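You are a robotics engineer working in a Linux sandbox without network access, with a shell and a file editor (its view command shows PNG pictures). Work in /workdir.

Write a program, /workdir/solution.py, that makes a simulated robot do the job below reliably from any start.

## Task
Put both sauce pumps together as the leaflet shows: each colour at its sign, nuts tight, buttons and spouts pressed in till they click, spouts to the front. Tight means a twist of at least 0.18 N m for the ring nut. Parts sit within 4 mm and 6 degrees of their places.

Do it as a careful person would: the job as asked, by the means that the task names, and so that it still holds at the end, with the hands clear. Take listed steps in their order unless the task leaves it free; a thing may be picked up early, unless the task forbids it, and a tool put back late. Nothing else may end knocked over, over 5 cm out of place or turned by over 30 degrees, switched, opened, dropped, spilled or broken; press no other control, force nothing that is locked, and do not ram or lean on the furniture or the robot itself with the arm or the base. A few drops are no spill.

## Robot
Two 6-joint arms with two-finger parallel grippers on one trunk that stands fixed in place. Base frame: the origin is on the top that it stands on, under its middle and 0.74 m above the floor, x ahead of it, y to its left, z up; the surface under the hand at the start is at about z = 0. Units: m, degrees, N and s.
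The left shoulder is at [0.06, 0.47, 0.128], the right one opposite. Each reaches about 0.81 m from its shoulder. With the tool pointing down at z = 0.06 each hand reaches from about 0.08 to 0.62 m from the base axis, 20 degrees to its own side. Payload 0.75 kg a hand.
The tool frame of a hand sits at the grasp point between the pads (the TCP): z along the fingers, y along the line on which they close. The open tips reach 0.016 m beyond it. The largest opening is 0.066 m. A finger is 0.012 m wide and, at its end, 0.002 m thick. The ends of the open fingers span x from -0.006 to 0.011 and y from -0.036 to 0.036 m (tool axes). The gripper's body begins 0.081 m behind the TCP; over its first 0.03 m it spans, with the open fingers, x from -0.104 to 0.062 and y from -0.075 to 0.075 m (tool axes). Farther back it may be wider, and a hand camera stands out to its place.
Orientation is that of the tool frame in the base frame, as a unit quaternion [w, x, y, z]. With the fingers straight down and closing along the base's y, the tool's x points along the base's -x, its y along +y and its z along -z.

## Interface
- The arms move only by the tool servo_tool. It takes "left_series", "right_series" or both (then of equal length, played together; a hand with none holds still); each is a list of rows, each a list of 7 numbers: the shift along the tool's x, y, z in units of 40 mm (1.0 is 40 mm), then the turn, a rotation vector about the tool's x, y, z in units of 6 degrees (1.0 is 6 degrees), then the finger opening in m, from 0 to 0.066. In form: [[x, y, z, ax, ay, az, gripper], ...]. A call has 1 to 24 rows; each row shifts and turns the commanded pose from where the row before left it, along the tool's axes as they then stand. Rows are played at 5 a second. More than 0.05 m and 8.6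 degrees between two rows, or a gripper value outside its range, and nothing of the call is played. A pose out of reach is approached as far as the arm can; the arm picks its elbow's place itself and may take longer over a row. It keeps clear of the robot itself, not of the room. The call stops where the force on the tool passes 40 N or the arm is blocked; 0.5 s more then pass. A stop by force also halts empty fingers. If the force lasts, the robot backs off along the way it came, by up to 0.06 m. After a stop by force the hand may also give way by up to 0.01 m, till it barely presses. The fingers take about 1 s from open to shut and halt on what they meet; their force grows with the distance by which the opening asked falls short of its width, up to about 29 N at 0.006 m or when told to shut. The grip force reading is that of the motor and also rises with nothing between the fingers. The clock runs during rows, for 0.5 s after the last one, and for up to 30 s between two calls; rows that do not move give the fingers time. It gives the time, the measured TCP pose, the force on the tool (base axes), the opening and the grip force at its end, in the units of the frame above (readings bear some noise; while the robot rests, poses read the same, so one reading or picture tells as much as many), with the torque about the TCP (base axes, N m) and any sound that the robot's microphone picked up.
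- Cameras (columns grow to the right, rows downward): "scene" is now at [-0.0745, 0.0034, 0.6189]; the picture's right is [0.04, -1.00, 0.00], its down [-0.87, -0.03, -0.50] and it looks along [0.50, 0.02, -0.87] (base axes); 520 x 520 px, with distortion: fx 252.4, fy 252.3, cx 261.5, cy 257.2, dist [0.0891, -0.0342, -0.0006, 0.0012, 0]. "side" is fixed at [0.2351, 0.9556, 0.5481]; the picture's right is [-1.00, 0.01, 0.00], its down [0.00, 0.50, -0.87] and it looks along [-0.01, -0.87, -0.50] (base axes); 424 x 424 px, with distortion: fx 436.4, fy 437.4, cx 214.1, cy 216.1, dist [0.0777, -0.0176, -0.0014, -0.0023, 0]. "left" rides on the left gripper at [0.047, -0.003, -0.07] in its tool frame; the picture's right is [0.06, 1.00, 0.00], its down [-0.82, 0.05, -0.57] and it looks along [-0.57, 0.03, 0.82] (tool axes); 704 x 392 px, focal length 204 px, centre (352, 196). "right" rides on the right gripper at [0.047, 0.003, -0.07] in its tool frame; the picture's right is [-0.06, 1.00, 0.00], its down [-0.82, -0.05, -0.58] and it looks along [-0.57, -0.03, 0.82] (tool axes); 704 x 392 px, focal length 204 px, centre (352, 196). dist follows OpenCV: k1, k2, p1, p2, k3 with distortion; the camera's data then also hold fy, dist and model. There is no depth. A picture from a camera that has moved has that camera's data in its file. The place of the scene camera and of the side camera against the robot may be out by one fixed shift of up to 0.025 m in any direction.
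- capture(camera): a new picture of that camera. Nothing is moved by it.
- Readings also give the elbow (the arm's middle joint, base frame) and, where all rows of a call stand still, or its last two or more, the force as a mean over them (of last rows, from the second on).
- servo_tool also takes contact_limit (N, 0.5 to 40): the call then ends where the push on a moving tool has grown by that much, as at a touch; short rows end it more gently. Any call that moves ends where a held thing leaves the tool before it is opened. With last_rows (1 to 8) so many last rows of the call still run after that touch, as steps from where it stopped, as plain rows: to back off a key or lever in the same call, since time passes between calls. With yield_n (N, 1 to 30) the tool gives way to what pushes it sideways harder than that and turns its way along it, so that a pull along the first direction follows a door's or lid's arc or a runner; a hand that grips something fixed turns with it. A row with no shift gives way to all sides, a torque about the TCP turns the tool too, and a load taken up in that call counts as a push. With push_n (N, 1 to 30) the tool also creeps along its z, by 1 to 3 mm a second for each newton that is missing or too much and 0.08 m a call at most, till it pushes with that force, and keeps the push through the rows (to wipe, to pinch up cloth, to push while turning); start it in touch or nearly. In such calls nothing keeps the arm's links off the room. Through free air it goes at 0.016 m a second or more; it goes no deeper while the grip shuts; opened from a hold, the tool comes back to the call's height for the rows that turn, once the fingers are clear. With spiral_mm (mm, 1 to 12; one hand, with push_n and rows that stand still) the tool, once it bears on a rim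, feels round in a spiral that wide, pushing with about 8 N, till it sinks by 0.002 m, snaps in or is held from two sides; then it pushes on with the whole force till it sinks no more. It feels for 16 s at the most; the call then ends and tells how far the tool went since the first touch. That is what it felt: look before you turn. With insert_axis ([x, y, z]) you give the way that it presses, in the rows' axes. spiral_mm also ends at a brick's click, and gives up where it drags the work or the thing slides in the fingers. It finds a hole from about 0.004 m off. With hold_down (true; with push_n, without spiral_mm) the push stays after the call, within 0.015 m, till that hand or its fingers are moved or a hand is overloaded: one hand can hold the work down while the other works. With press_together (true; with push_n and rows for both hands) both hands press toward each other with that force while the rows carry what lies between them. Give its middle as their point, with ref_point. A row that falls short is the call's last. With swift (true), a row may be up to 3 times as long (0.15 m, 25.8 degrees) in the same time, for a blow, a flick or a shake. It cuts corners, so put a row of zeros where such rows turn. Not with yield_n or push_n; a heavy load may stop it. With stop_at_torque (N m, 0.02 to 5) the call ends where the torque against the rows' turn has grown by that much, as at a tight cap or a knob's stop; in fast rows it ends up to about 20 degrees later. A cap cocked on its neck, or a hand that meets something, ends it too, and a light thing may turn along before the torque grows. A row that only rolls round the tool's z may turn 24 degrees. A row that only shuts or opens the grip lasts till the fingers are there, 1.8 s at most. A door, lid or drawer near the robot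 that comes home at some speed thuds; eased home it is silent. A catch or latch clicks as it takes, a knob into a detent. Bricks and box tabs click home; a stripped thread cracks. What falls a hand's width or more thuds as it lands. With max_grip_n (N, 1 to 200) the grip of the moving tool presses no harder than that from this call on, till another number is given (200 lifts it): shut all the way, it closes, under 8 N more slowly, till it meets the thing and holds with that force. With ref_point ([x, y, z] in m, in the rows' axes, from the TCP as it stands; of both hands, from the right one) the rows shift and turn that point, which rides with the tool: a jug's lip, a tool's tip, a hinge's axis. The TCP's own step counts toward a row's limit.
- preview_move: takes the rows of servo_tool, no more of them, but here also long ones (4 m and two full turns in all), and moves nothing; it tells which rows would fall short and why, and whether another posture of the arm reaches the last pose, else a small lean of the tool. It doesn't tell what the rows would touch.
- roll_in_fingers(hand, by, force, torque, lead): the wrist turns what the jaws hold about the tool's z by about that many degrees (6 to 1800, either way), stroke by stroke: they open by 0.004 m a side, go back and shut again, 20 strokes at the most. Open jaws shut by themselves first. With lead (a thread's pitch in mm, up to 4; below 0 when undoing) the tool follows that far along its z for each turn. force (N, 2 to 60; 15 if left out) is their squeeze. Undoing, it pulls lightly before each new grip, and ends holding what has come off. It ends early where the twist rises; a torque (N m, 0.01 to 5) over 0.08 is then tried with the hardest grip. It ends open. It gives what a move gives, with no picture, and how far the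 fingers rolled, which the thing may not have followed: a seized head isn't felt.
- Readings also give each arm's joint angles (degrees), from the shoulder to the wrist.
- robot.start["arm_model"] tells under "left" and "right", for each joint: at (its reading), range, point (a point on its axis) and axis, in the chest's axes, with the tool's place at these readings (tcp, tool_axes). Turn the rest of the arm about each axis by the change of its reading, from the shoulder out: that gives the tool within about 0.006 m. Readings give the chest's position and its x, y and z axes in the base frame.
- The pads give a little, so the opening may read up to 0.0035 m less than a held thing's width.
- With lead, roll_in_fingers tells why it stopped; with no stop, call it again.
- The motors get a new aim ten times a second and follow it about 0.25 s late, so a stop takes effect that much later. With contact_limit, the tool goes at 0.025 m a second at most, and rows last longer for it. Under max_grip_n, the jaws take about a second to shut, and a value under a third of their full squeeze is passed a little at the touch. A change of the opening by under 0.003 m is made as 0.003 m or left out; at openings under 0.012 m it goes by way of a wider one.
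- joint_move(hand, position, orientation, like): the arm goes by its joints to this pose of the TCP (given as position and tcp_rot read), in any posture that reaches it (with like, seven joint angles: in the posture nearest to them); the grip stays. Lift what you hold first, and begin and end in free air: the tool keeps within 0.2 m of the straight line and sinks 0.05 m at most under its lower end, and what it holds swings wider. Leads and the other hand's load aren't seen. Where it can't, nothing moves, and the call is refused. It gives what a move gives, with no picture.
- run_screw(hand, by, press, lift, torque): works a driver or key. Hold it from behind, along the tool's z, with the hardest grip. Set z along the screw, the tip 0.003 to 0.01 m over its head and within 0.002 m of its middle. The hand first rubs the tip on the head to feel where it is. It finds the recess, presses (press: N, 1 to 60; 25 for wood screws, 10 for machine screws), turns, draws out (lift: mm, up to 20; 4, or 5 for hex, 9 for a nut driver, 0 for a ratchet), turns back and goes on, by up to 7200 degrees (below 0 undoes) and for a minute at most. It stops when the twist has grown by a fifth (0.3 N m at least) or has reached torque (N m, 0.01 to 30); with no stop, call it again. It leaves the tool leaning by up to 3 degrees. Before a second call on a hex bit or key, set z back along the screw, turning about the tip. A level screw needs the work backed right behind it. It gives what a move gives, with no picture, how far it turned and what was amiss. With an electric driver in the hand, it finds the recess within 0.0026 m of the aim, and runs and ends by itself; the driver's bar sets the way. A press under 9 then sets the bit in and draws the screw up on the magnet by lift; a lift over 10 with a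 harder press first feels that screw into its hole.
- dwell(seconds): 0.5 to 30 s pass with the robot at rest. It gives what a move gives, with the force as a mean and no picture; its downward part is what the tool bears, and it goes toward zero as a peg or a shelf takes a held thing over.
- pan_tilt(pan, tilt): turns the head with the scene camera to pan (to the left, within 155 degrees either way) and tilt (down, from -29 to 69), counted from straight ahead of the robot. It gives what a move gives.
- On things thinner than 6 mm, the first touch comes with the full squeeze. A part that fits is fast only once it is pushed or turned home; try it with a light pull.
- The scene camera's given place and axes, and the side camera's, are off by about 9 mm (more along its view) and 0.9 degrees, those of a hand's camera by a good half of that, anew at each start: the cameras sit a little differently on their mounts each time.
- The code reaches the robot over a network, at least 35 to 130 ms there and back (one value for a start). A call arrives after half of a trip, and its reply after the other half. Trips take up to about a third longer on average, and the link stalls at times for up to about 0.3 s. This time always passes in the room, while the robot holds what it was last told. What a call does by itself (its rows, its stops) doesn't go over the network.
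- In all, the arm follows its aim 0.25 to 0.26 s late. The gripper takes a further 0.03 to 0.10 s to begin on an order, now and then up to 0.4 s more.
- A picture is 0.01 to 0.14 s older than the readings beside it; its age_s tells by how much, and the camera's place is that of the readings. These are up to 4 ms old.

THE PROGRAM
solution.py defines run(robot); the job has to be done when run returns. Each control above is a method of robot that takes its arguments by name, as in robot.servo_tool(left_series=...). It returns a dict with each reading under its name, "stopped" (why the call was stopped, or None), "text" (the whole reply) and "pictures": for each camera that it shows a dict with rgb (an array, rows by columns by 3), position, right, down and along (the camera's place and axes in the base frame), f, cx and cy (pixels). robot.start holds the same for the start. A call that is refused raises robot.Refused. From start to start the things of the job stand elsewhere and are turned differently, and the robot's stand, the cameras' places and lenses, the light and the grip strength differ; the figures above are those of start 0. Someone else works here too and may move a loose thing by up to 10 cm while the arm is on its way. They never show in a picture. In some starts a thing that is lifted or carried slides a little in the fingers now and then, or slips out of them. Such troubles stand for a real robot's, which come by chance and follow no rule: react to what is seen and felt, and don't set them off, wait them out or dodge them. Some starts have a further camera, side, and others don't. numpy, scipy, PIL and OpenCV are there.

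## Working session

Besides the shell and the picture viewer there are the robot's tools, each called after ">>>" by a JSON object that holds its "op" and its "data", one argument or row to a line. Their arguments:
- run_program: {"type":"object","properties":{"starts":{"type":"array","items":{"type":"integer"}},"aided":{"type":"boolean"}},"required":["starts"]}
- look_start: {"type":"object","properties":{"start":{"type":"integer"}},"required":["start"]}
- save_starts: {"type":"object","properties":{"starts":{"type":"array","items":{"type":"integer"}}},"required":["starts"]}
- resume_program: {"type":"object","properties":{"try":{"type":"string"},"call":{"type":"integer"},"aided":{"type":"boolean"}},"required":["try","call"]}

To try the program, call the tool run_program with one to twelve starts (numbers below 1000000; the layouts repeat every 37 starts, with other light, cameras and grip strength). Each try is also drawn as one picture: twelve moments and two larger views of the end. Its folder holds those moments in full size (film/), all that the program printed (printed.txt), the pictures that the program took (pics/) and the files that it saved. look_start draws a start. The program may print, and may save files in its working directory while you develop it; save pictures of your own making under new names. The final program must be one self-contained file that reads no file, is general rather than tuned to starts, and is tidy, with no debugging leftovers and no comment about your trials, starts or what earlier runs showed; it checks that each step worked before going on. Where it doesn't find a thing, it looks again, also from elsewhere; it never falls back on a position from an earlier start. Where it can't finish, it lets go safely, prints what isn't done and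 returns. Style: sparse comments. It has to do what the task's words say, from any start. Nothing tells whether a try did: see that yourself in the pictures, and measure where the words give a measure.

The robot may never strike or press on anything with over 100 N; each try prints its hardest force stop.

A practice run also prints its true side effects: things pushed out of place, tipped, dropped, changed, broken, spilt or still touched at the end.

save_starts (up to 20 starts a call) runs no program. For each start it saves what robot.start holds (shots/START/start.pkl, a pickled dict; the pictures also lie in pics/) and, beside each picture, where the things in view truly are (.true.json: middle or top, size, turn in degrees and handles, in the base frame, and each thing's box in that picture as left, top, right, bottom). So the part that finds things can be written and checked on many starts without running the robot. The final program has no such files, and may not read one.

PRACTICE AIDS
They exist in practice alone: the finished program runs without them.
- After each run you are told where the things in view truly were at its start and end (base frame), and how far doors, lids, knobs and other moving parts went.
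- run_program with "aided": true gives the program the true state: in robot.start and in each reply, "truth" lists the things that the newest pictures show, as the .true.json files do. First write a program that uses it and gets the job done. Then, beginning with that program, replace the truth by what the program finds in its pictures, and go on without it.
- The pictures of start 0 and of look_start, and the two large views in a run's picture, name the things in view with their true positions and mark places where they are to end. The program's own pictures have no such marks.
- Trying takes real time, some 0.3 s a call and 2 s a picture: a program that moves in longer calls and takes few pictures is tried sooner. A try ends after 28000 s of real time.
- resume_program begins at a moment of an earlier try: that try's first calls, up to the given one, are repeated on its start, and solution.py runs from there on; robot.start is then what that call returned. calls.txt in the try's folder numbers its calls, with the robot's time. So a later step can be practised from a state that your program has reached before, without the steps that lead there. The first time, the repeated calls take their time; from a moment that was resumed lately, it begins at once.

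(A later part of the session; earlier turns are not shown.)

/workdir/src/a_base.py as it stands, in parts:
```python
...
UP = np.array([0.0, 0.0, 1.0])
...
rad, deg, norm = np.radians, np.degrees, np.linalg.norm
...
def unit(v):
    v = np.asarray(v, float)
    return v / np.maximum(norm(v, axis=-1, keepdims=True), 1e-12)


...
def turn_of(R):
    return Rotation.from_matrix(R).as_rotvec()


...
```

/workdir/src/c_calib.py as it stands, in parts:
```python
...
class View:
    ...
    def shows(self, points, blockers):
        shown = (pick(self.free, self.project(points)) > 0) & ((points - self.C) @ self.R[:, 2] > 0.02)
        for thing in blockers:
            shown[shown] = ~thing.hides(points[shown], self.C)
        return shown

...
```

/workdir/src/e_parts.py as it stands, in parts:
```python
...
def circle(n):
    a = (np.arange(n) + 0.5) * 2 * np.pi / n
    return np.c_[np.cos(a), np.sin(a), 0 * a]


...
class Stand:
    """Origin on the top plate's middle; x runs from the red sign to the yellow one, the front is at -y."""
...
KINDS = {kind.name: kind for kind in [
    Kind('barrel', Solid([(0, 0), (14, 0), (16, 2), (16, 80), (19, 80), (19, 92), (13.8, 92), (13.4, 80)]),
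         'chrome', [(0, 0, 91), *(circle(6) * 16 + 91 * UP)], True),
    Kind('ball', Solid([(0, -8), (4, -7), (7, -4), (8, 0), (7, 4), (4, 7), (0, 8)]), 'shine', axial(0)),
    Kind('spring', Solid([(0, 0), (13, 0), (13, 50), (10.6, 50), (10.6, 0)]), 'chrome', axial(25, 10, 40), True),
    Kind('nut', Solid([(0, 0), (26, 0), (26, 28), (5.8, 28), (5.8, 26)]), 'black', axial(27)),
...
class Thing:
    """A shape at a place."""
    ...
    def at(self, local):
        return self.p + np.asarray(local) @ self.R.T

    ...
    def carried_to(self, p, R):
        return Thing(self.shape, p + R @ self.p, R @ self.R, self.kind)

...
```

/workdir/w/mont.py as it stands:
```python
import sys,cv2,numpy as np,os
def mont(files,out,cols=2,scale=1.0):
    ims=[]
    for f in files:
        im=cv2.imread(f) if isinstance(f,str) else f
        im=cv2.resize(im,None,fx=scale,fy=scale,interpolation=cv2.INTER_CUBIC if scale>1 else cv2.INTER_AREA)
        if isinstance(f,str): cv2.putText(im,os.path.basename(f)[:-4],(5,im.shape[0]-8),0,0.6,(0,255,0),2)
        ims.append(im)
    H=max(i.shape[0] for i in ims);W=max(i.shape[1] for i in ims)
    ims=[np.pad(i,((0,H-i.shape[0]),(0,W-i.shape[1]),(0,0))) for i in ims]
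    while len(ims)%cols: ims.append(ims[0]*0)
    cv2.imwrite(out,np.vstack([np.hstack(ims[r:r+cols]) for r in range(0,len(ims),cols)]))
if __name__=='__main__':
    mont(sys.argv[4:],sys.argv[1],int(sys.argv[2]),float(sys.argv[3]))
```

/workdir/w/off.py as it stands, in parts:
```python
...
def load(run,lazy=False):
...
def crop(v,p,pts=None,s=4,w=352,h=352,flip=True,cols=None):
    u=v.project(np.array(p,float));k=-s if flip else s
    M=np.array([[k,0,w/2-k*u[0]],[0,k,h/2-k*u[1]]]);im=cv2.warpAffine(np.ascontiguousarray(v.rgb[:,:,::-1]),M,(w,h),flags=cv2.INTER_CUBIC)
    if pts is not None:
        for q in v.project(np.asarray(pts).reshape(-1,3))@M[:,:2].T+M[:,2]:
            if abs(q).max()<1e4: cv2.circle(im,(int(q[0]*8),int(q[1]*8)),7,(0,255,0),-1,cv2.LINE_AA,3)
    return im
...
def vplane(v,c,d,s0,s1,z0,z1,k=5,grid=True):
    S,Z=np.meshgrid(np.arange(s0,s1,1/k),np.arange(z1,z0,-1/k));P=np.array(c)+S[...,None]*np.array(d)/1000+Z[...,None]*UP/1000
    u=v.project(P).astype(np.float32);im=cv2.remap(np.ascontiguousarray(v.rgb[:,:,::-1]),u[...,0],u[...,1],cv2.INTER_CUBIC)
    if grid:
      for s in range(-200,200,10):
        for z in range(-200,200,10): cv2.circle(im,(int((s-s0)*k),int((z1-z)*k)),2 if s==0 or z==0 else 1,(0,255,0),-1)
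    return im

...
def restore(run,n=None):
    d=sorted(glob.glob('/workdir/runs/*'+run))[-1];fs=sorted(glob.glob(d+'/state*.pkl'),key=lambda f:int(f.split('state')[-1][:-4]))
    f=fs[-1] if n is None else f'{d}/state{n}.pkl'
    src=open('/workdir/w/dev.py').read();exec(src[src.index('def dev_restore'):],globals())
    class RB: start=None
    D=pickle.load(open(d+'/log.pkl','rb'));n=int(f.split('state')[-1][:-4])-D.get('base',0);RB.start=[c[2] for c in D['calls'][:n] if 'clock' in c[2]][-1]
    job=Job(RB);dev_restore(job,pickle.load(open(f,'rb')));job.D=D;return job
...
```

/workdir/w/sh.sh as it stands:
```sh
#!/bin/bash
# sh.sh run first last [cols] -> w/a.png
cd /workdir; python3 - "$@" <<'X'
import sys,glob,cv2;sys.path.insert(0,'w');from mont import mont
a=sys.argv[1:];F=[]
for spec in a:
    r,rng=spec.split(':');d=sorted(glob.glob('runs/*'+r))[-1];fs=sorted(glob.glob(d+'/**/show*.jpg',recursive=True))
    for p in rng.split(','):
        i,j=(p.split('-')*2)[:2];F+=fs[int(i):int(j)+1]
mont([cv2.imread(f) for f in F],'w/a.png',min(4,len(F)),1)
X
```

```bash
cd /workdir
n=$(ls runs/022_start0/show*.jpg | wc -l); w/sh.sh 022_start0:$((n-20))-$((n-1)); grep -A6 '"spout"' shots/0/pics/000_scene.true.json | head -20; python3 -c "
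import json
for t in json.load(open('shots/0/pics/000_scene.true.json'))['things']: print(t['name'],t.get('size'))" | sort -u
```

```text
{"time_s": 0.0, "things": [{"name": "sauce stand", "centre": [0.199, -0.001, 0.071], "size": [0.254, 0.144, 0.141], "yaw": -10.0, "tilt": 0, "foot_top_z": [0.0, 0.141], "box": [228, 210, 313, 333]}, {"name": "pump barrel", "centre": [0.353, 0.351, 0.054], "size": [0.038, 0.038, 0.092], "yaw": -167.0, "tilt": 0, "foot_top_z": [0.008, 0.1], "box": [133, 201, 159, 232]}, {"name": "valve ball", "centre": [0.29, 0.438, 0.016], "size": [0.016, 0.016, 0.016], "yaw": 134.0, "tilt": 0, "foot_top_z": [0.008, 0.024], "box": [112, 239, 119, 245]}, {"name": "pump spring", "centre": [0.388, 0.295, 0.033], "size": [0.026, 0.026, 0.05], "yaw": -150.0, "tilt": 0, "foot_top_z": [0.008, 0.058], "box": [166, 204, 180, 221]}, {"name": "red plunger", "centre": [0.304, -0.298, 0.04], "size": [0.026, 0.026, 0.064], "yaw": 33.0, "tilt": 0, "foot_top_z": [0.008, 0.072], "box": [375, 235, 391, 254]}, {"name": "pump barrel", "centre": [0.429, -0.121, 0.046], "size": [0.038, 0.038, 0.092], "yaw": 80.0, "tilt": 0, "foot_top_z": [0.0, 0.092], "box": [307, 189, 325, 219]}, {"name": "valve ball", "centre": [0.423, -0.391, 0.008], "size": [0.016, 0.016, 0.016], "yaw": -89.0, "tilt": 0, "foot_top_z": [0.0, 0.016], "box": [401, 215, 407, 220]}, {"name": "pump spring", "centre": [0.194, -0.383, 0.033], "size": [0.026, 0.026, 0.05], "yaw": 155.0, "tilt": 0, "foot_top_z": [0.008, 0.058], "box": [418, 275, 441, 293]}, {"name": "yellow plunger", "centre": [0.289, 0.318, 0.04], "size": [0.026, 0.026, 0.064], "yaw": 16.0, "tilt": 0, "foot_top_z": [0.008, 0.072], "box": [150, 232, 165, 250]}, {"name": "ring nut", "centre": [0.237, 0.408, 0.022], "size": [0.052, 0.052, 0.028], "yaw":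 -93.0, "tilt": 0, "foot_top_z": [0.008, 0.036], "box": [105, 247, 132, 269]}, {"name": "red pump button", "centre": [0.232, 0.331, 0.022], "size": [0.038, 0.038, 0.028], "yaw": -93.0, "tilt": 0, "foot_top_z": [0.008, 0.036], "box": [139, 253, 156, 268]}, {"name": "spout", "centre": [0.322, 0.24, 0.044], "size": [0.018, 0.088, 0.073], "yaw": -93.0, "tilt": 2, "foot_top_z": [0.006, 0.081], "box": [180, 214, 195, 242]}, {"name": "ring nut", "centre": [0.225, -0.205, 0.022], "size": [0.052, 0.052, 0.028], "yaw": -87.0, "tilt": 0, "foot_top_z": [0.008, 0.036], "box": [339, 260, 362, 283]}, {"name": "yellow pump button", "centre": [0.242, -0.267, 0.022], "size": [0.038, 0.038, 0.028], "yaw": 76.0, "tilt": 0, "foot_top_z": [0.008, 0.036], "box": [366, 259, 383, 273]}, {"name": "spout", "centre": [0.328, -0.362, 0.044], "size": [0.018, 0.088, 0.073], "yaw": -87.0, "tilt": 1, "foot_top_z": [0.007, 0.081], "box": [398, 220, 420, 249]}, {"name": "grey parts tray", "centre": [0.287, 0.33, 0.015], "size": [0.24, 0.24, 0.03], "yaw": -93.0, "tilt": 0, "foot_top_z": [0.0, 0.03], "box": [94, 209, 207, 291]}]}
grey parts tray [0.24, 0.24, 0.03]
pump barrel [0.038, 0.038, 0.092]
pump spring [0.026, 0.026, 0.05]
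red plunger [0.026, 0.026, 0.064]
red pump button [0.038, 0.038, 0.028]
ring nut [0.052, 0.052, 0.028]
sauce stand [0.254, 0.144, 0.141]
spout [0.018, 0.088, 0.073]
valve ball [0.016, 0.016, 0.016]
yellow plunger [0.026, 0.026, 0.064]
yellow pump button [0.038, 0.038, 0.028]
```

View /workdir/w/a.png

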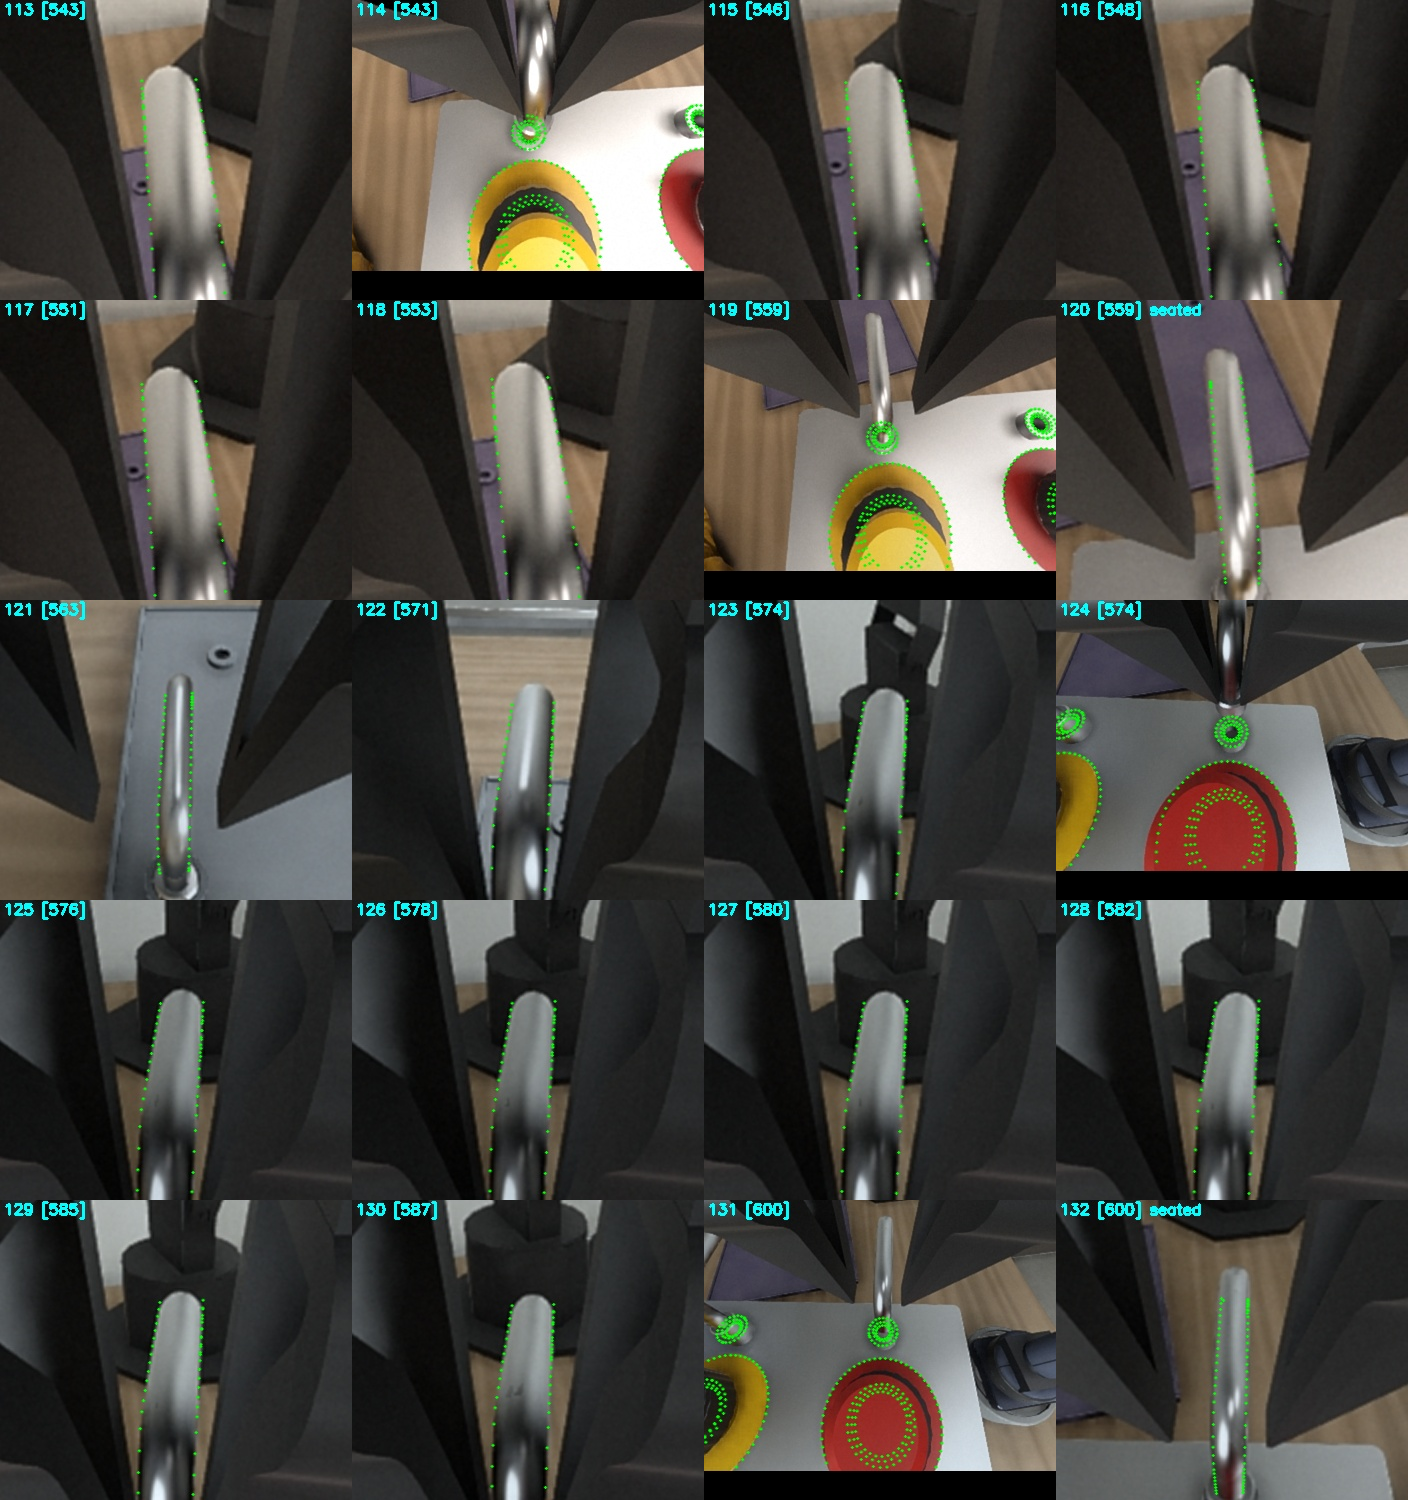

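```bash
cd /workdir; export OMP_NUM_THREADS=1; cat > w/t1.py <<'X'
exec(open('w/off.py').read())
D,V=load('022_start0');job=restore('022_start0',[int(f.split('state')[-1][:-4]) for f in sorted(glob.glob('runs/022_start0/state*'),key=lambda f:int(f.split('state')[-1][:-4]))][0])
ims=[]
for t in job.room.loose:
    if t.kind.name!='spout': continue
    print(t.p*1000,deg(turn_of(t.R)),job.room.floor)
    W=[v for v in V[:34] if v.shows(t.at([[0,0,.03]]),[])[0] and norm(v.C-t.p)<.36]
    W=sorted(W,key=lambda v:-abs(unit(v.C-t.p)@t.R[:,1])/norm(v.C-t.p))[:2]
    for v in W: ims.append(vplane(v,t.p,t.R[:,0],-20,90,-10,80,k=4))
for v in V:
    if v.held and v.held[0]=='spout': print(v.n,v.call,end='; ')
sp=[v for v in V if v.held and v.held[0]=='spout']
for v in (V[sp[0].n-1],sp[1],sp[2],sp[-7],sp[-6]):
    ims.append(cv2.resize(v.rgb[::-1,::-1,::-1][60:240,250:470],(440,360),interpolation=cv2.INTER_CUBIC))
mont(ims,'w/a.png',3,1)
X
python3 w/t1.py
```

```text
[ 360.   -359.37    7.01] [  -0.15    0.4  -177.67] -0.00054367370961525
[352.86 239.19   6.55] [ -0.39  -0.09 176.82] -0.00054367370961525
128 537; 129 539; 130 543; 131 546; 132 548; 133 551; 134 553; 137 569; 138 571; 139 574; 140 576; 141 578; 142 580; 143 582; 144 585; 145 587; 
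```

View /workdir/w/a.png

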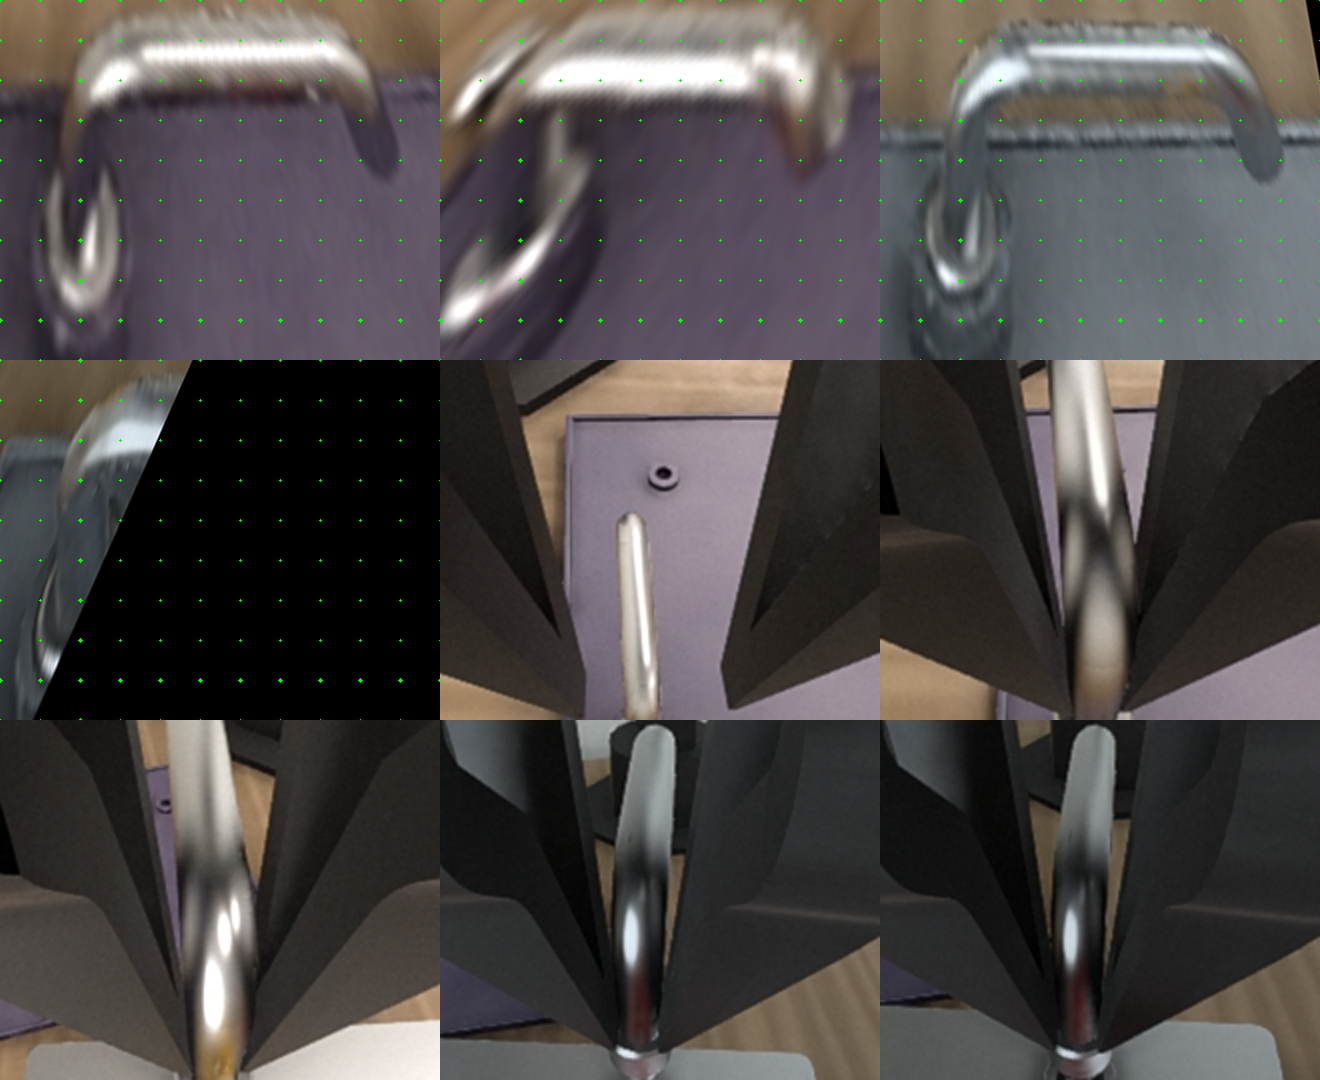

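```bash
cd /workdir; export OMP_NUM_THREADS=1; cat > w/t1.py <<'X'
exec(open('w/off.py').read())
D,V=load('022_start0');job=restore('022_start0',74);job2=restore('022_start0',600)
ims=[];sp=[t for t in job.room.loose if t.kind.name=='spout']
def rings(t,L): return np.vstack([t.at(circle(16)*r/1000+z/1000*UP) for r,z in L])
L=[(9,24),(9,14)]
for n,t in ((127,sp[0]),(136,sp[1])): ims.append(crop(V[n],t.at([0,0,.02]),rings(t,L[:1]),s=6))
for n in (128,130,131,137,139,140):
    v=V[n];K=KINDS['spout'];t=Thing(K.shape,v.held[1],v.held[2],K).carried_to(*v.hand);ims.append(crop(v,t.at([0,0,.02]),rings(t,L),s=5))
st=job2.room.stand
for n,c in ((135,'yellow'),(146,'red'),(146,'yellow'),(139,'yellow')):
    t=Thing(None,st.at(Stand.NECKS[c]+Stand.TO_SOCKET),np.eye(3));ims.append(crop(V[n],t.at([0,0,.02]),rings(t,L[:1]),s=5))
mont(ims,'w/a.png',4,1)
X
python3 w/t1.py
```

```text
(no output)
```

View /workdir/w/a.png

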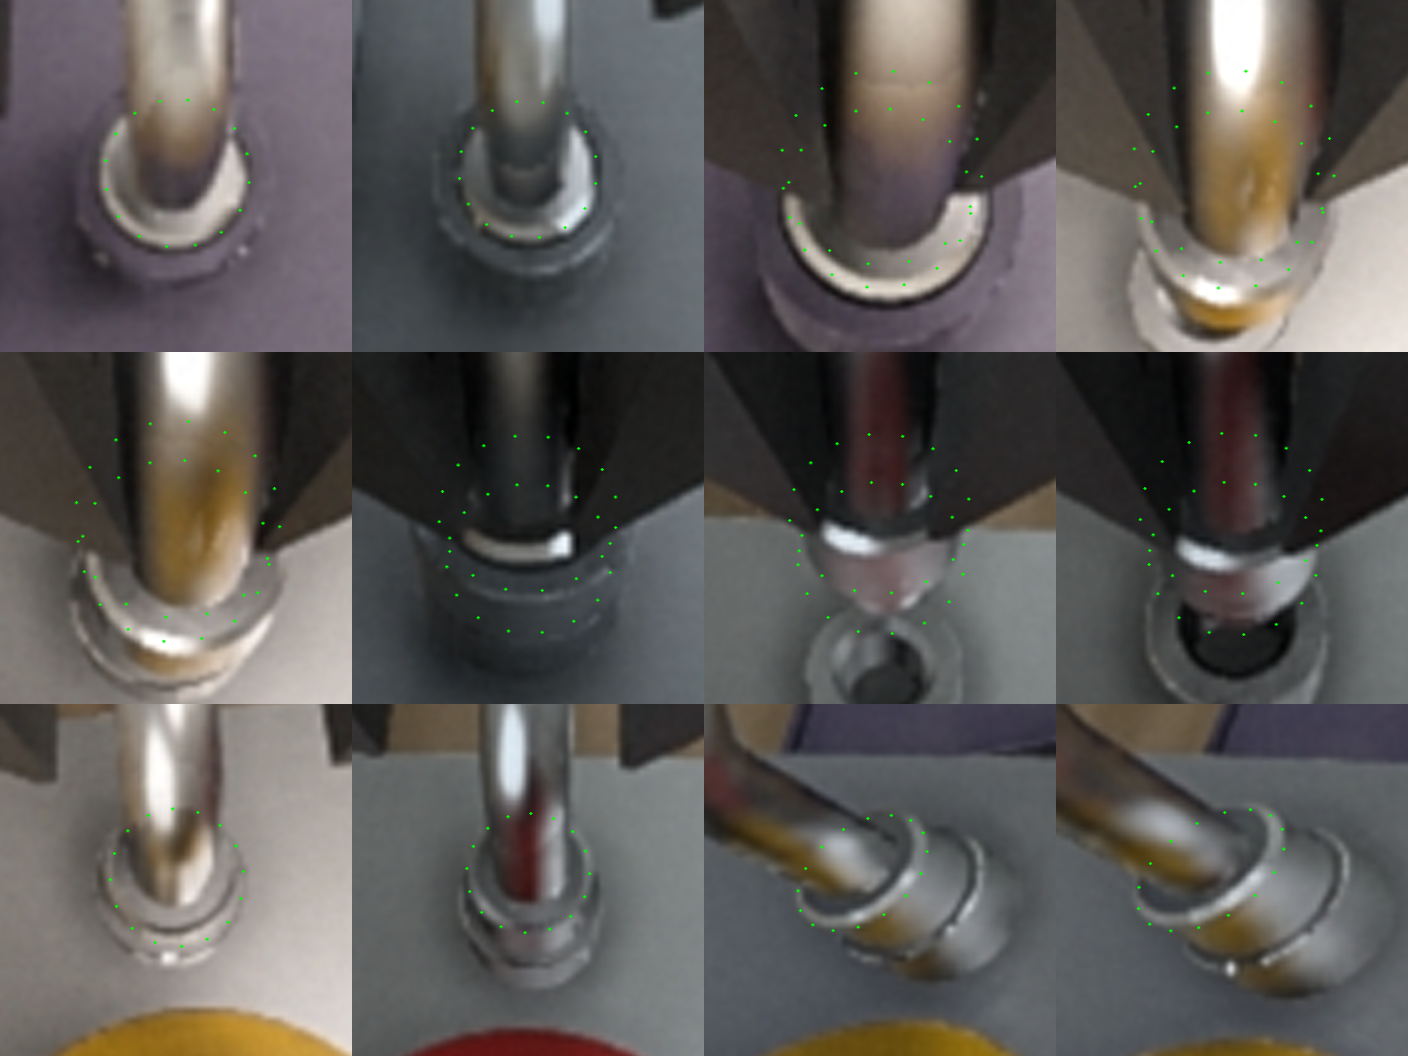

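```bash
cd /workdir; awk '/STEP spring/{n++} n>=1' runs/022_start6/dbg.txt | grep -v '^ \|Traceback\|^$'| cut -c1-150 | head -42; echo; awk '/STEP button/{n++} n>=1' runs/022_start1/dbg.txt | grep -v '^ \|Traceback\|^$' | cut -c1-150 | head -40; grep "stand moved\|tighten\|stroke" runs/022_start1/dbg.txt | tail -34 | cut -c1-100
```

```text
[154] STEP spring yellow 0.7 [0.5, 0.5, 0.8, 0.7]
[154] take left spring tilt 9 [0.37 0.33 0.01] 
[156]   relocate [-0.61 -0.52 -0.03] score 0.33
[159]   miss [ 0.97 -0.05 -1.1 ] width 24.5
[162]   in hand [-0.23  0.58  0.38] [-0.24 -0.67  0.06] score [0.29] width 24.5
[164]   in hand [-3.26 -0.14  1.64] [ 0.08 -2.29 -0.01] score [0.28] width 24.5
[166]   in hand [ 0.1  -0.26  0.03] [-0.12  0.09  0.03] score [0.28] width 24.5
[166]   stand moved [ 0.69  0.62 -0.08] score 0.63
[168]   hone [ 0.19 -0.37 -0.36] lean 0.1
[169]   in hand [-0.98  0.31  0.32] [-0.01 -0.6  -0.  ] score [0.26] width 24.5
[171]   in hand [ 0.94 -0.38  0.04] [ 0.28  0.55 -0.04] score [0.27] width 24.5
[171]   sunk [-0.61 -0.48 -4.29] [  7.4 -15.7   9.9]
[172]   down [-0.62 -1.12 18.11] [-5.7 10.8  1. ]
[176]   stand moved [-0.53 -0.83  0.01] score 0.63
[176]   seated spring [0. 0. 0. 0. 0. 0. 0.]
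[176]    T pump spring [292. -31. 169.] yaw 177.0 tilt 29
[176] STEP spring red 0.5 [0.5]
[176] take right spring tilt 1 [ 0.37 -0.21  0.01] 
[179]   relocate [-0.64 -0.25 -0.04] score 0.32
[183]   miss [-0.45  0.53  1.52] width 24.1
[186]   in hand [-1.56 -0.74  0.47] [ 0.15 -1.29  0.01] score [0.29] width 24.1
[188]   in hand [-0.32  0.74  1.61] [-0.39  0.36 -0.03] score [0.3] width 24.1
[188]   stand moved [ 1.44  1.88 -0.25] score 0.64
[190]   hone [-0.13  0.52 -0.37] lean 0.6
[191]   in hand [ 0.13 -0.01 -0.28] [-0.2   0.01 -0.01] score [0.24] width 24.1
[193]   in hand [ 0.58 -0.13  0.  ] [0.16 0.01 0.01] score [0.29] width 24.1
[193]   sunk [ 1.24  0.33 -8.73] [-1.2 -0.9 -2.7]
[194]   down [ 1.6   0.93 -0.01] [2.2 6.9 2.6]
[198]   stand moved [-0.17 -0.04  0.08] score 0.62
[198]   seated spring [0. 0. 0. 0. 0. 0. 0.]
[198]    T pump spring [292. -31. 169.] yaw 177.0 tilt 28
[198]    T pump spring [179. -68.  96.] yaw -172.0 tilt 0
[198] STATE 198
[198] STEP plunger yellow 0.3 [0.1, 0.3]
[198] take left yellow plunger tilt 9 [0.39 0.23 0.01] 
[201]   relocate [ 0.37 -0.38 -0.02] score 0.49
[205]   miss [-0.24  0.44  0.22] width 8.8
[208]   in hand [ 0.    1.03 -0.8 ] [ 0.33 -1.51 -0.07] score [0.46 0.43 0.43 0.47 0.44] width 8.8
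[210]   in hand [ 0.09 -0.61  1.33] [ 0.03  0.92 -0.02] score [0.37 0.38 0.37 0.37 0.31] width 8.8
[210]   stand moved [-1.11 -1.22 -0.04] score 0.61
[221]   hone [  0.4   -0.87 -17.59] lean 0.9
[222]   in hand SLID [-9.83  0.26  5.68] [-0.11 -5.34  0.01] score [0.12 0.37 0.38 0.35 0.34] width 8.8

[497] STEP button red 0.5 [0.5, 0.3]
[497] take left red button tilt 7 [0.24 0.31 0.01] 
[500]   relocate [ 0.1  -0.71  0.06] score 0.48
[505]   miss [ 0.13 -0.55  0.88] width 36.4
[508]   in hand [-1.3   0.81  0.43] [-0.08 -1.22  0.02] score [0.46 0.45 0.46 0.38 0.43] width 36.4
[510]   in hand [-0.53 -0.26  0.54] [-0.17 -0.42  0.04] score [0.45 0.45 0.45 0.34 0.37] width 36.4
[510]   stand moved [-0.02 -0.93  0.04] score 0.12
[510]   rod moved [-0.35 -0.3   0.  ] score 0.03
[512]   hone [-0.32  0.23 -2.12] lean 0.4
[513]   in hand [ 0.17 -0.02 -0.63] [-0.07  0.25  0.02] score [0.46 0.46 0.46 0.46 0.37] width 36.4
[515]   in hand [ 0.19  0.08 -0.18] [-0.14  0.33  0.03] score [0.45 0.45 0.45 0.45 0.36] width 36.4
[515]   sunk [ 0.63 -2.48  0.09] [-2.8  4.1  1. ]
[515]   BLOCKED
[518]   hone [-0.21  0.55  1.82] lean 1.8
[519]   in hand [ 0.14 -0.33 -0.21] [-0.09  0.24  0.03] score [0.46 0.46 0.36 0.46 0.46] width 36.4
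[521]   in hand [-0.06  0.41  0.01] [-0.06 -0.05  0.01] score [0.46 0.46 0.46 0.38 0.34] width 36.4
[521]   sunk [ 0.51 -2.65  0.34] [-4.6  5.8 -0.4]
[521]   BLOCKED
[524]   hone [-0.57  0.22 -1.  ] lean 1.6
[525]   in hand [-0.06 -0.05  0.44] [-0.05 -0.23  0.01] score [0.45 0.45 0.45 0.45 0.36] width 36.4
[527]   in hand [-0.04 -0.01 -0.12] [-0.01  0.1   0.  ] score [0.46 0.46 0.46 0.46 0.36] width 36.4
[527]   sunk [ 2.05 -0.34  1.35] [-15.   25.2 -13.4]
[527]   BLOCKED
[530]   hone [-0.1  -0.24 -1.31] lean 2.1
[531]   in hand [-0.18 -0.04 -0.05] [-0.03 -0.09  0.01] score [0.46 0.46 0.46 0.46 0.36] width 36.4
[533]   in hand [ 0.12  0.17 -0.16] [ 0.04  0.05 -0.01] score [0.47 0.47 0.46 0.47 0.38] width 36.4
[533]   sunk [-0.03 -1.18  0.03] [  9.5 -15.9  14.1]
[533]   BLOCKED
[536]   hone [-0.56  0.19 -0.63] lean 2.5
[537]   in hand [ 0.04 -0.22  0.02] [ 0.02 -0.04 -0.  ] score [0.46 0.46 0.45 0.36 0.45] width 36.4
[539]   in hand [ 1.66  0.22 -0.69] [ 0.05  5.78 -0.03] score [0.46 0.45 0.45 0.34 0.35] width 36.4
[539]   sunk [-1.31 -2.89 -1.81] [-11.1  18.2  -9.5]
[539]   BLOCKED
[543]   hone [0.04 0.64 2.13] lean 9.0
[544]   in hand [ 0.88 -0.02 -2.95] [ 0.06  0.29 -0.03] score [0.45 0.45 0.43 0.31 0.33] width 36.4
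[547]   hone [0.33 0.34 2.84] lean 9.8
[548]   in hand [-1.26  0.17 -4.79] [ 0.09 -0.58 -0.04] score [0.4  0.42 0.4  0.41 0.3 ] width 36.4
[555]   EXTRA {'left hand out of reach, approached as far as the arm can': 'row 1 (row 1: the arm is stretched; short by 0.011 m and 1.0 degrees)'}
[556]   hone [ 0.24 -0.3  -4.4 ] lean 9.3
[557]   in hand SLID [ 1.84 -0.29  5.18] [ 0.18  2.1  -0.09] score [0.23 0.43 0.43 0.3  0.31] width 36.4
[228]   stand moved [ 0.08  0.24 -0.3 ] score 0.56
[240]   stand moved [ 2.18 -1.11  0.67] score 0.64
[252]   stand moved [-0.15 -0.46  0.43] score 0.65
[264]   stand moved [-0.16  0.24  0.02] score 0.45
[274]   stand moved [ 0.24 -0.39  0.04] score 0.56
[287]   stand moved [-2.18  1.66 -0.41] score 0.54
[296]   stand moved [-0.37  0.41 -0.34] score 0.48
[299]   stand moved [ 2.16 -1.17  0.18] score 0.49
[306] tighten red left [-0.47 -0.22 -0.32] [60.01 40.55 40.54 -0.67 97.67 -0.07] [-150.  150.]
[311]   stroke 300 [-0.48 -0.25 26.02] [-0.16 -0.19 -0.05] width 51.7
[318]   stroke 599 [-0.25  0.2  22.07] [-0.33 -0.07 -0.08] width 50.7
[325]   stroke 899 [-0.38 -1.   18.11] [-0.18  0.02 -0.04] width 50.7
[332]   stroke 1199 [-0.37 -0.82 19.47] [ 0.23  0.29 -0.06] width 50.8
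[339]   stroke 1500 [-0.52 -1.3  18.49] [-0.3  -0.1  -0.07] width 51.1
[346]   stroke 1800 [-0.44 -0.88 18.39] [-0.34 -0.09 -0.04] width 51.5
[353]   stroke 2100 [-0.34 -0.96 16.97] [ 0.33  0.29 -0.05] width 50.8
[360]   stroke 2400 [-0.06 -1.44 18.51] [ 0.07  0.16 -0.02] width 50.7
[367]   stroke 2700 [-0.51 -1.64 18.95] [-0.27 -0.24  0.  ] width 50.7
[374]   stroke 3001 [-0.12 -1.54 18.87] [ 0.19  0.34 -0.06] width 51.1
[377]   stand moved [ 0.65 -0.22  0.18] score 0.46
[380]   stand moved [ 0.25 -1.    0.4 ] score 0.54
[382] tighten yellow left [ 0.47  0.58 -1.02] [71.79 25.44 66.24 -0.43 88.39  1.63] [-150.  150.]
[385]   stroke 21 [ 6.46  0.05 29.59] [0.31 0.18 0.05] width 49.7
[403]   stroke 37 [ 6.55 -0.79 28.42] [0.3  0.22 0.11] width 50.3
[421]   stroke 76 [13.32  2.27 26.44] [0.46 0.03 0.09] width 46.8
[441]   stroke 375 [-6.05 -9.07 24.37] [-0.3  -0.11 -0.1 ] width 48.8
[446]   stroke 409 [-13.74  -6.87  20.34] [0.21 0.14 0.1 ] width 51.1
[466]   stroke 709 [-3.18 -5.59 19.88] [-0.02  0.05 -0.04] width 50.8
[473]   stroke 1008 [-3.71 -6.09 16.93] [-0.06  0.04 -0.04] width 50.8
[480]   stroke 1308 [-3.07 -4.73 15.56] [-0.39 -0.08 -0.06] width 50.8
[487]   stroke 1607 [-3.68 -5.82 14.79] [-0.38 -0.09 -0.05] width 50.7
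[494]   stroke 1907 [-3.75 -6.1  14.08] [-0.24  0.01  0.  ] width 51.0
[497]   stand moved [-0.6   0.2   0.06] score 0.11
[510]   stand moved [-0.02 -0.93  0.04] score 0.12
```

```bash
cd /workdir; export OMP_NUM_THREADS=1; cat > w/t1.py <<'X'
import pickle,numpy as np
np.set_printoptions(precision=1,suppress=True,linewidth=200)
for run,a,b in (('022_start1',380,388),('022_start1',396,404),('022_start1',305,313),('022_start0',390,396)):
    D=pickle.load(open(f'runs/{run}/log.pkl','rb'));print(run)
    for i in range(a,b):
        t,k,r=D['calls'][i]
        if 'clock' not in r: continue
        rows=np.array(k.get('left_series',[[0]*7]))
        print(i+1,t[:5],len(rows),'%.0f'%(rows[:,5].sum()*6),rows[:,:3].sum(0)*40,'%.1f'%r['clock'],np.array(r['left_position'])*1000,np.array(r['left_joint angles']),'%.1f'%(r['left_grip_width']*1000),np.array(r['left_contact_force']),(r['stopped'] or '')[:20])
X
python3 w/t1.py
```

```text
022_start1
381 servo 12 0 [-7.  -0.6 53.3] 947.6 [212.5  22.2 168.1] [71.3 25.1  0.  66.1 -0.3 91.1  2.8] 66.0 [ 2.4 -3.8  1.1] 
382 servo 4 -1 [-0.  -0.1 -0. ] 949.2 [213.7  23.9 169.3] [71.3 25.1  0.  66.  -0.8 91.6  3.5] 66.0 [-4.1 14.4 -9.1] 
383 servo 19 151 [-0.3 -0.6 -1.1] 953.8 [213.5  22.4 170. ] [  71.3   25.1    0.    65.8   -0.6   91.4 -147.1] 66.0 [-1.2  4.7 -3. ] 
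384 servo 2 0 [0. 0. 0.] 956.4 [217.6  24.2 170.1] [  71.    25.1    0.    65.8   -1.1   91.4 -147.4] 50.7 [2.2 3.6 0.5] 
385 servo 24 -144 [ 1.1  0.9 12. ] 958.8 [220.6  24.6 167.9] [  70.8   25.5    0.    65.6   -1.5   91.6 -126.7] 49.7 [ 2.4 -7.1  5.4] stopped in row 5 (le
386 servo 2 0 [0. 0. 0.] 960.0 [220.6  24.6 167.9] [  70.8   25.5    0.    65.6   -1.5   91.6 -126.9] 49.1 [ 2.1 -5.6  5. ] 
387 servo 1 2 [0. 0. 0.] 960.9 [220.6  24.5 167.9] [  70.8   25.5    0.    65.6   -1.5   91.5 -127.9] 49.1 [-0.9  0.7  0.6] 
388 servo 1 2 [0. 0. 0.] 961.9 [220.5  24.4 167.9] [  70.8   25.5    0.    65.6   -1.5   91.5 -129.5] 49.1 [-3.6  8.8  0.1] 
022_start1
397 servo 1 2 [0. 0. 0.] 970.9 [219.8  23.  168.5] [  70.9   25.5    0.    65.4   -1.4   91.4 -142.9] 49.1 [-1.6  3.  -0.2] 
398 servo 1 2 [0. 0. 0.] 971.8 [219.6  22.8 168. ] [  70.9   25.6    0.    65.4   -1.4   91.4 -144.2] 49.1 [ 0.  -1.   0.7] 
399 servo 2 0 [0. 0. 0.] 973.2 [220.   22.9 168. ] [  70.9   25.6    0.    65.4   -1.5   91.4 -144.6] 66.0 [-2.4  4.  -2.3] 
400 joint 1 0 [0 0 0] 974.2 [219.9  23.2 168.2] [  70.9   25.6    0.    65.4   -1.5   91.6 -144.6] 66.0 [-3.2 10.6 -7.1] 
401 servo 1 4 [-5.5  3.   0.6] 975.1 [216.5  22.1 168.1] [  71.1   25.6    0.    65.4   -0.9   91.5 -148. ] 66.0 [  3.5 -10.6   2.3] 
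402 servo 2 0 [0. 0. 0.] 977.5 [217.4  23.9 167.3] [  71.    25.6    0.    65.6   -1.2   91.7 -148.2] 50.4 [  5.8 -12.1   5.9] 
403 servo 24 -141 [ 1.1  0.9 12. ] 979.6 [220.7  23.8 166.7] [  70.8   25.6    0.    65.6   -1.4   91.3 -132.1] 50.3 [ 2.4 -7.   5.1] stopped in row 4 (le
404 servo 2 0 [0. 0. 0.] 980.8 [220.7  23.8 166.7] [  70.8   25.6    0.    65.7   -1.4   91.3 -132.3] 49.8 [ 1.1 -1.9  1.2] 
022_start1
306 servo 4 -0 [ 0.3 -0.1  0.1] 674.9 [331.9  14.7 168.7] [ 59.5  40.2   0.   40.3  -1.  100.9   1.8] 63.4 [ 4.2 -6.4  2. ] 
307 servo 19 150 [-0.1  0.5 -0.3] 679.5 [331.6  13.5 168.2] [  59.6   40.1    0.    40.5   -0.9  100.3 -147.8] 63.4 [ 3.4 -5.1  1. ] 
308 servo 2 0 [0. 0. 0.] 681.5 [331.7  13.9 168.4] [  59.6   40.1    0.    40.5   -1.   100.6 -148. ] 51.5 [-2.2  4.5 -0.4] 
309 servo 24 -144 [ 0.9  0.8 14.1] 687.0 [331.3  13.1 166. ] [ 59.7  40.4   0.   40.4  -1.  100.6  -4.5] 51.7 [  6.9 -11.4  12.8] 
310 servo 24 -144 [0. 0. 0.] 692.8 [331.2  14.1 164.5] [ 59.6  40.6   0.   40.5  -0.9 100.7 139.6] 51.7 [-1.4  3.3  4.1] 
311 servo 2 -12 [0. 0. 0.] 694.0 [331.2  14.1 164.5] [ 59.6  40.6   0.   40.4  -0.9 100.8 151.6] 51.7 [-7.3 12.2  0.6] 
312 servo 2 0 [0. 0. 0.] 695.4 [331.7  13.4 164. ] [ 59.6  40.6   0.   40.5  -0.9 100.5 152. ] 65.7 [ 4.9 -7.3  6.8] 
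313 servo 24 189 [ -1.3   0.4 -12.1] 701.0 [331.9  13.3 165.4] [ 59.6  40.5   0.   40.3  -1.  100.5 -36.9] 65.7 [ 10.4 -17.1   6.3] 
022_start0
391 servo 4 -0 [0.  0.1 2. ] 913.6 [255.2  -0.  170.9] [65.7 30.9  0.  56.3  4.4 91.7 -0.2] 65.7 [ 3.6 -6.3  1.9] 
392 servo 4 0 [-0.  -0.  -0.6] 915.2 [255.7   0.4 170.9] [65.7 30.8  0.  56.3  4.2 91.7 -0.2] 65.7 [ 0.9 -0.1 -1.1] 
393 servo 19 150 [-0.4  0.  -0.1] 919.9 [255.6  -0.4 171.4] [  65.8   30.8    0.    56.2    4.    91.5 -149.8] 65.7 [ 4.8 -6.7  1.6] 
394 servo 2 0 [0. 0. 0.] 922.1 [258.    1.7 171.7] [  65.6   30.8    0.    56.2    3.8   91.8 -150.1] 51.3 [ 4.3 -4.7  2.6] 
395 servo 24 -144 [ 1.  -0.5 13.2] 925.5 [266.2   3.8 169.6] [  64.9   31.1    0.    56.1    3.1   91.7 -110.4] 48.9 [ 3.  -1.   1.2] stopped in row 8 (le
396 servo 2 0 [0. 0. 0.] 926.7 [266.2   3.8 169.6] [  64.9   31.1    0.    56.1    3.1   91.7 -110.7] 48.3 [ 1.1 -2.2  1.6] 
```

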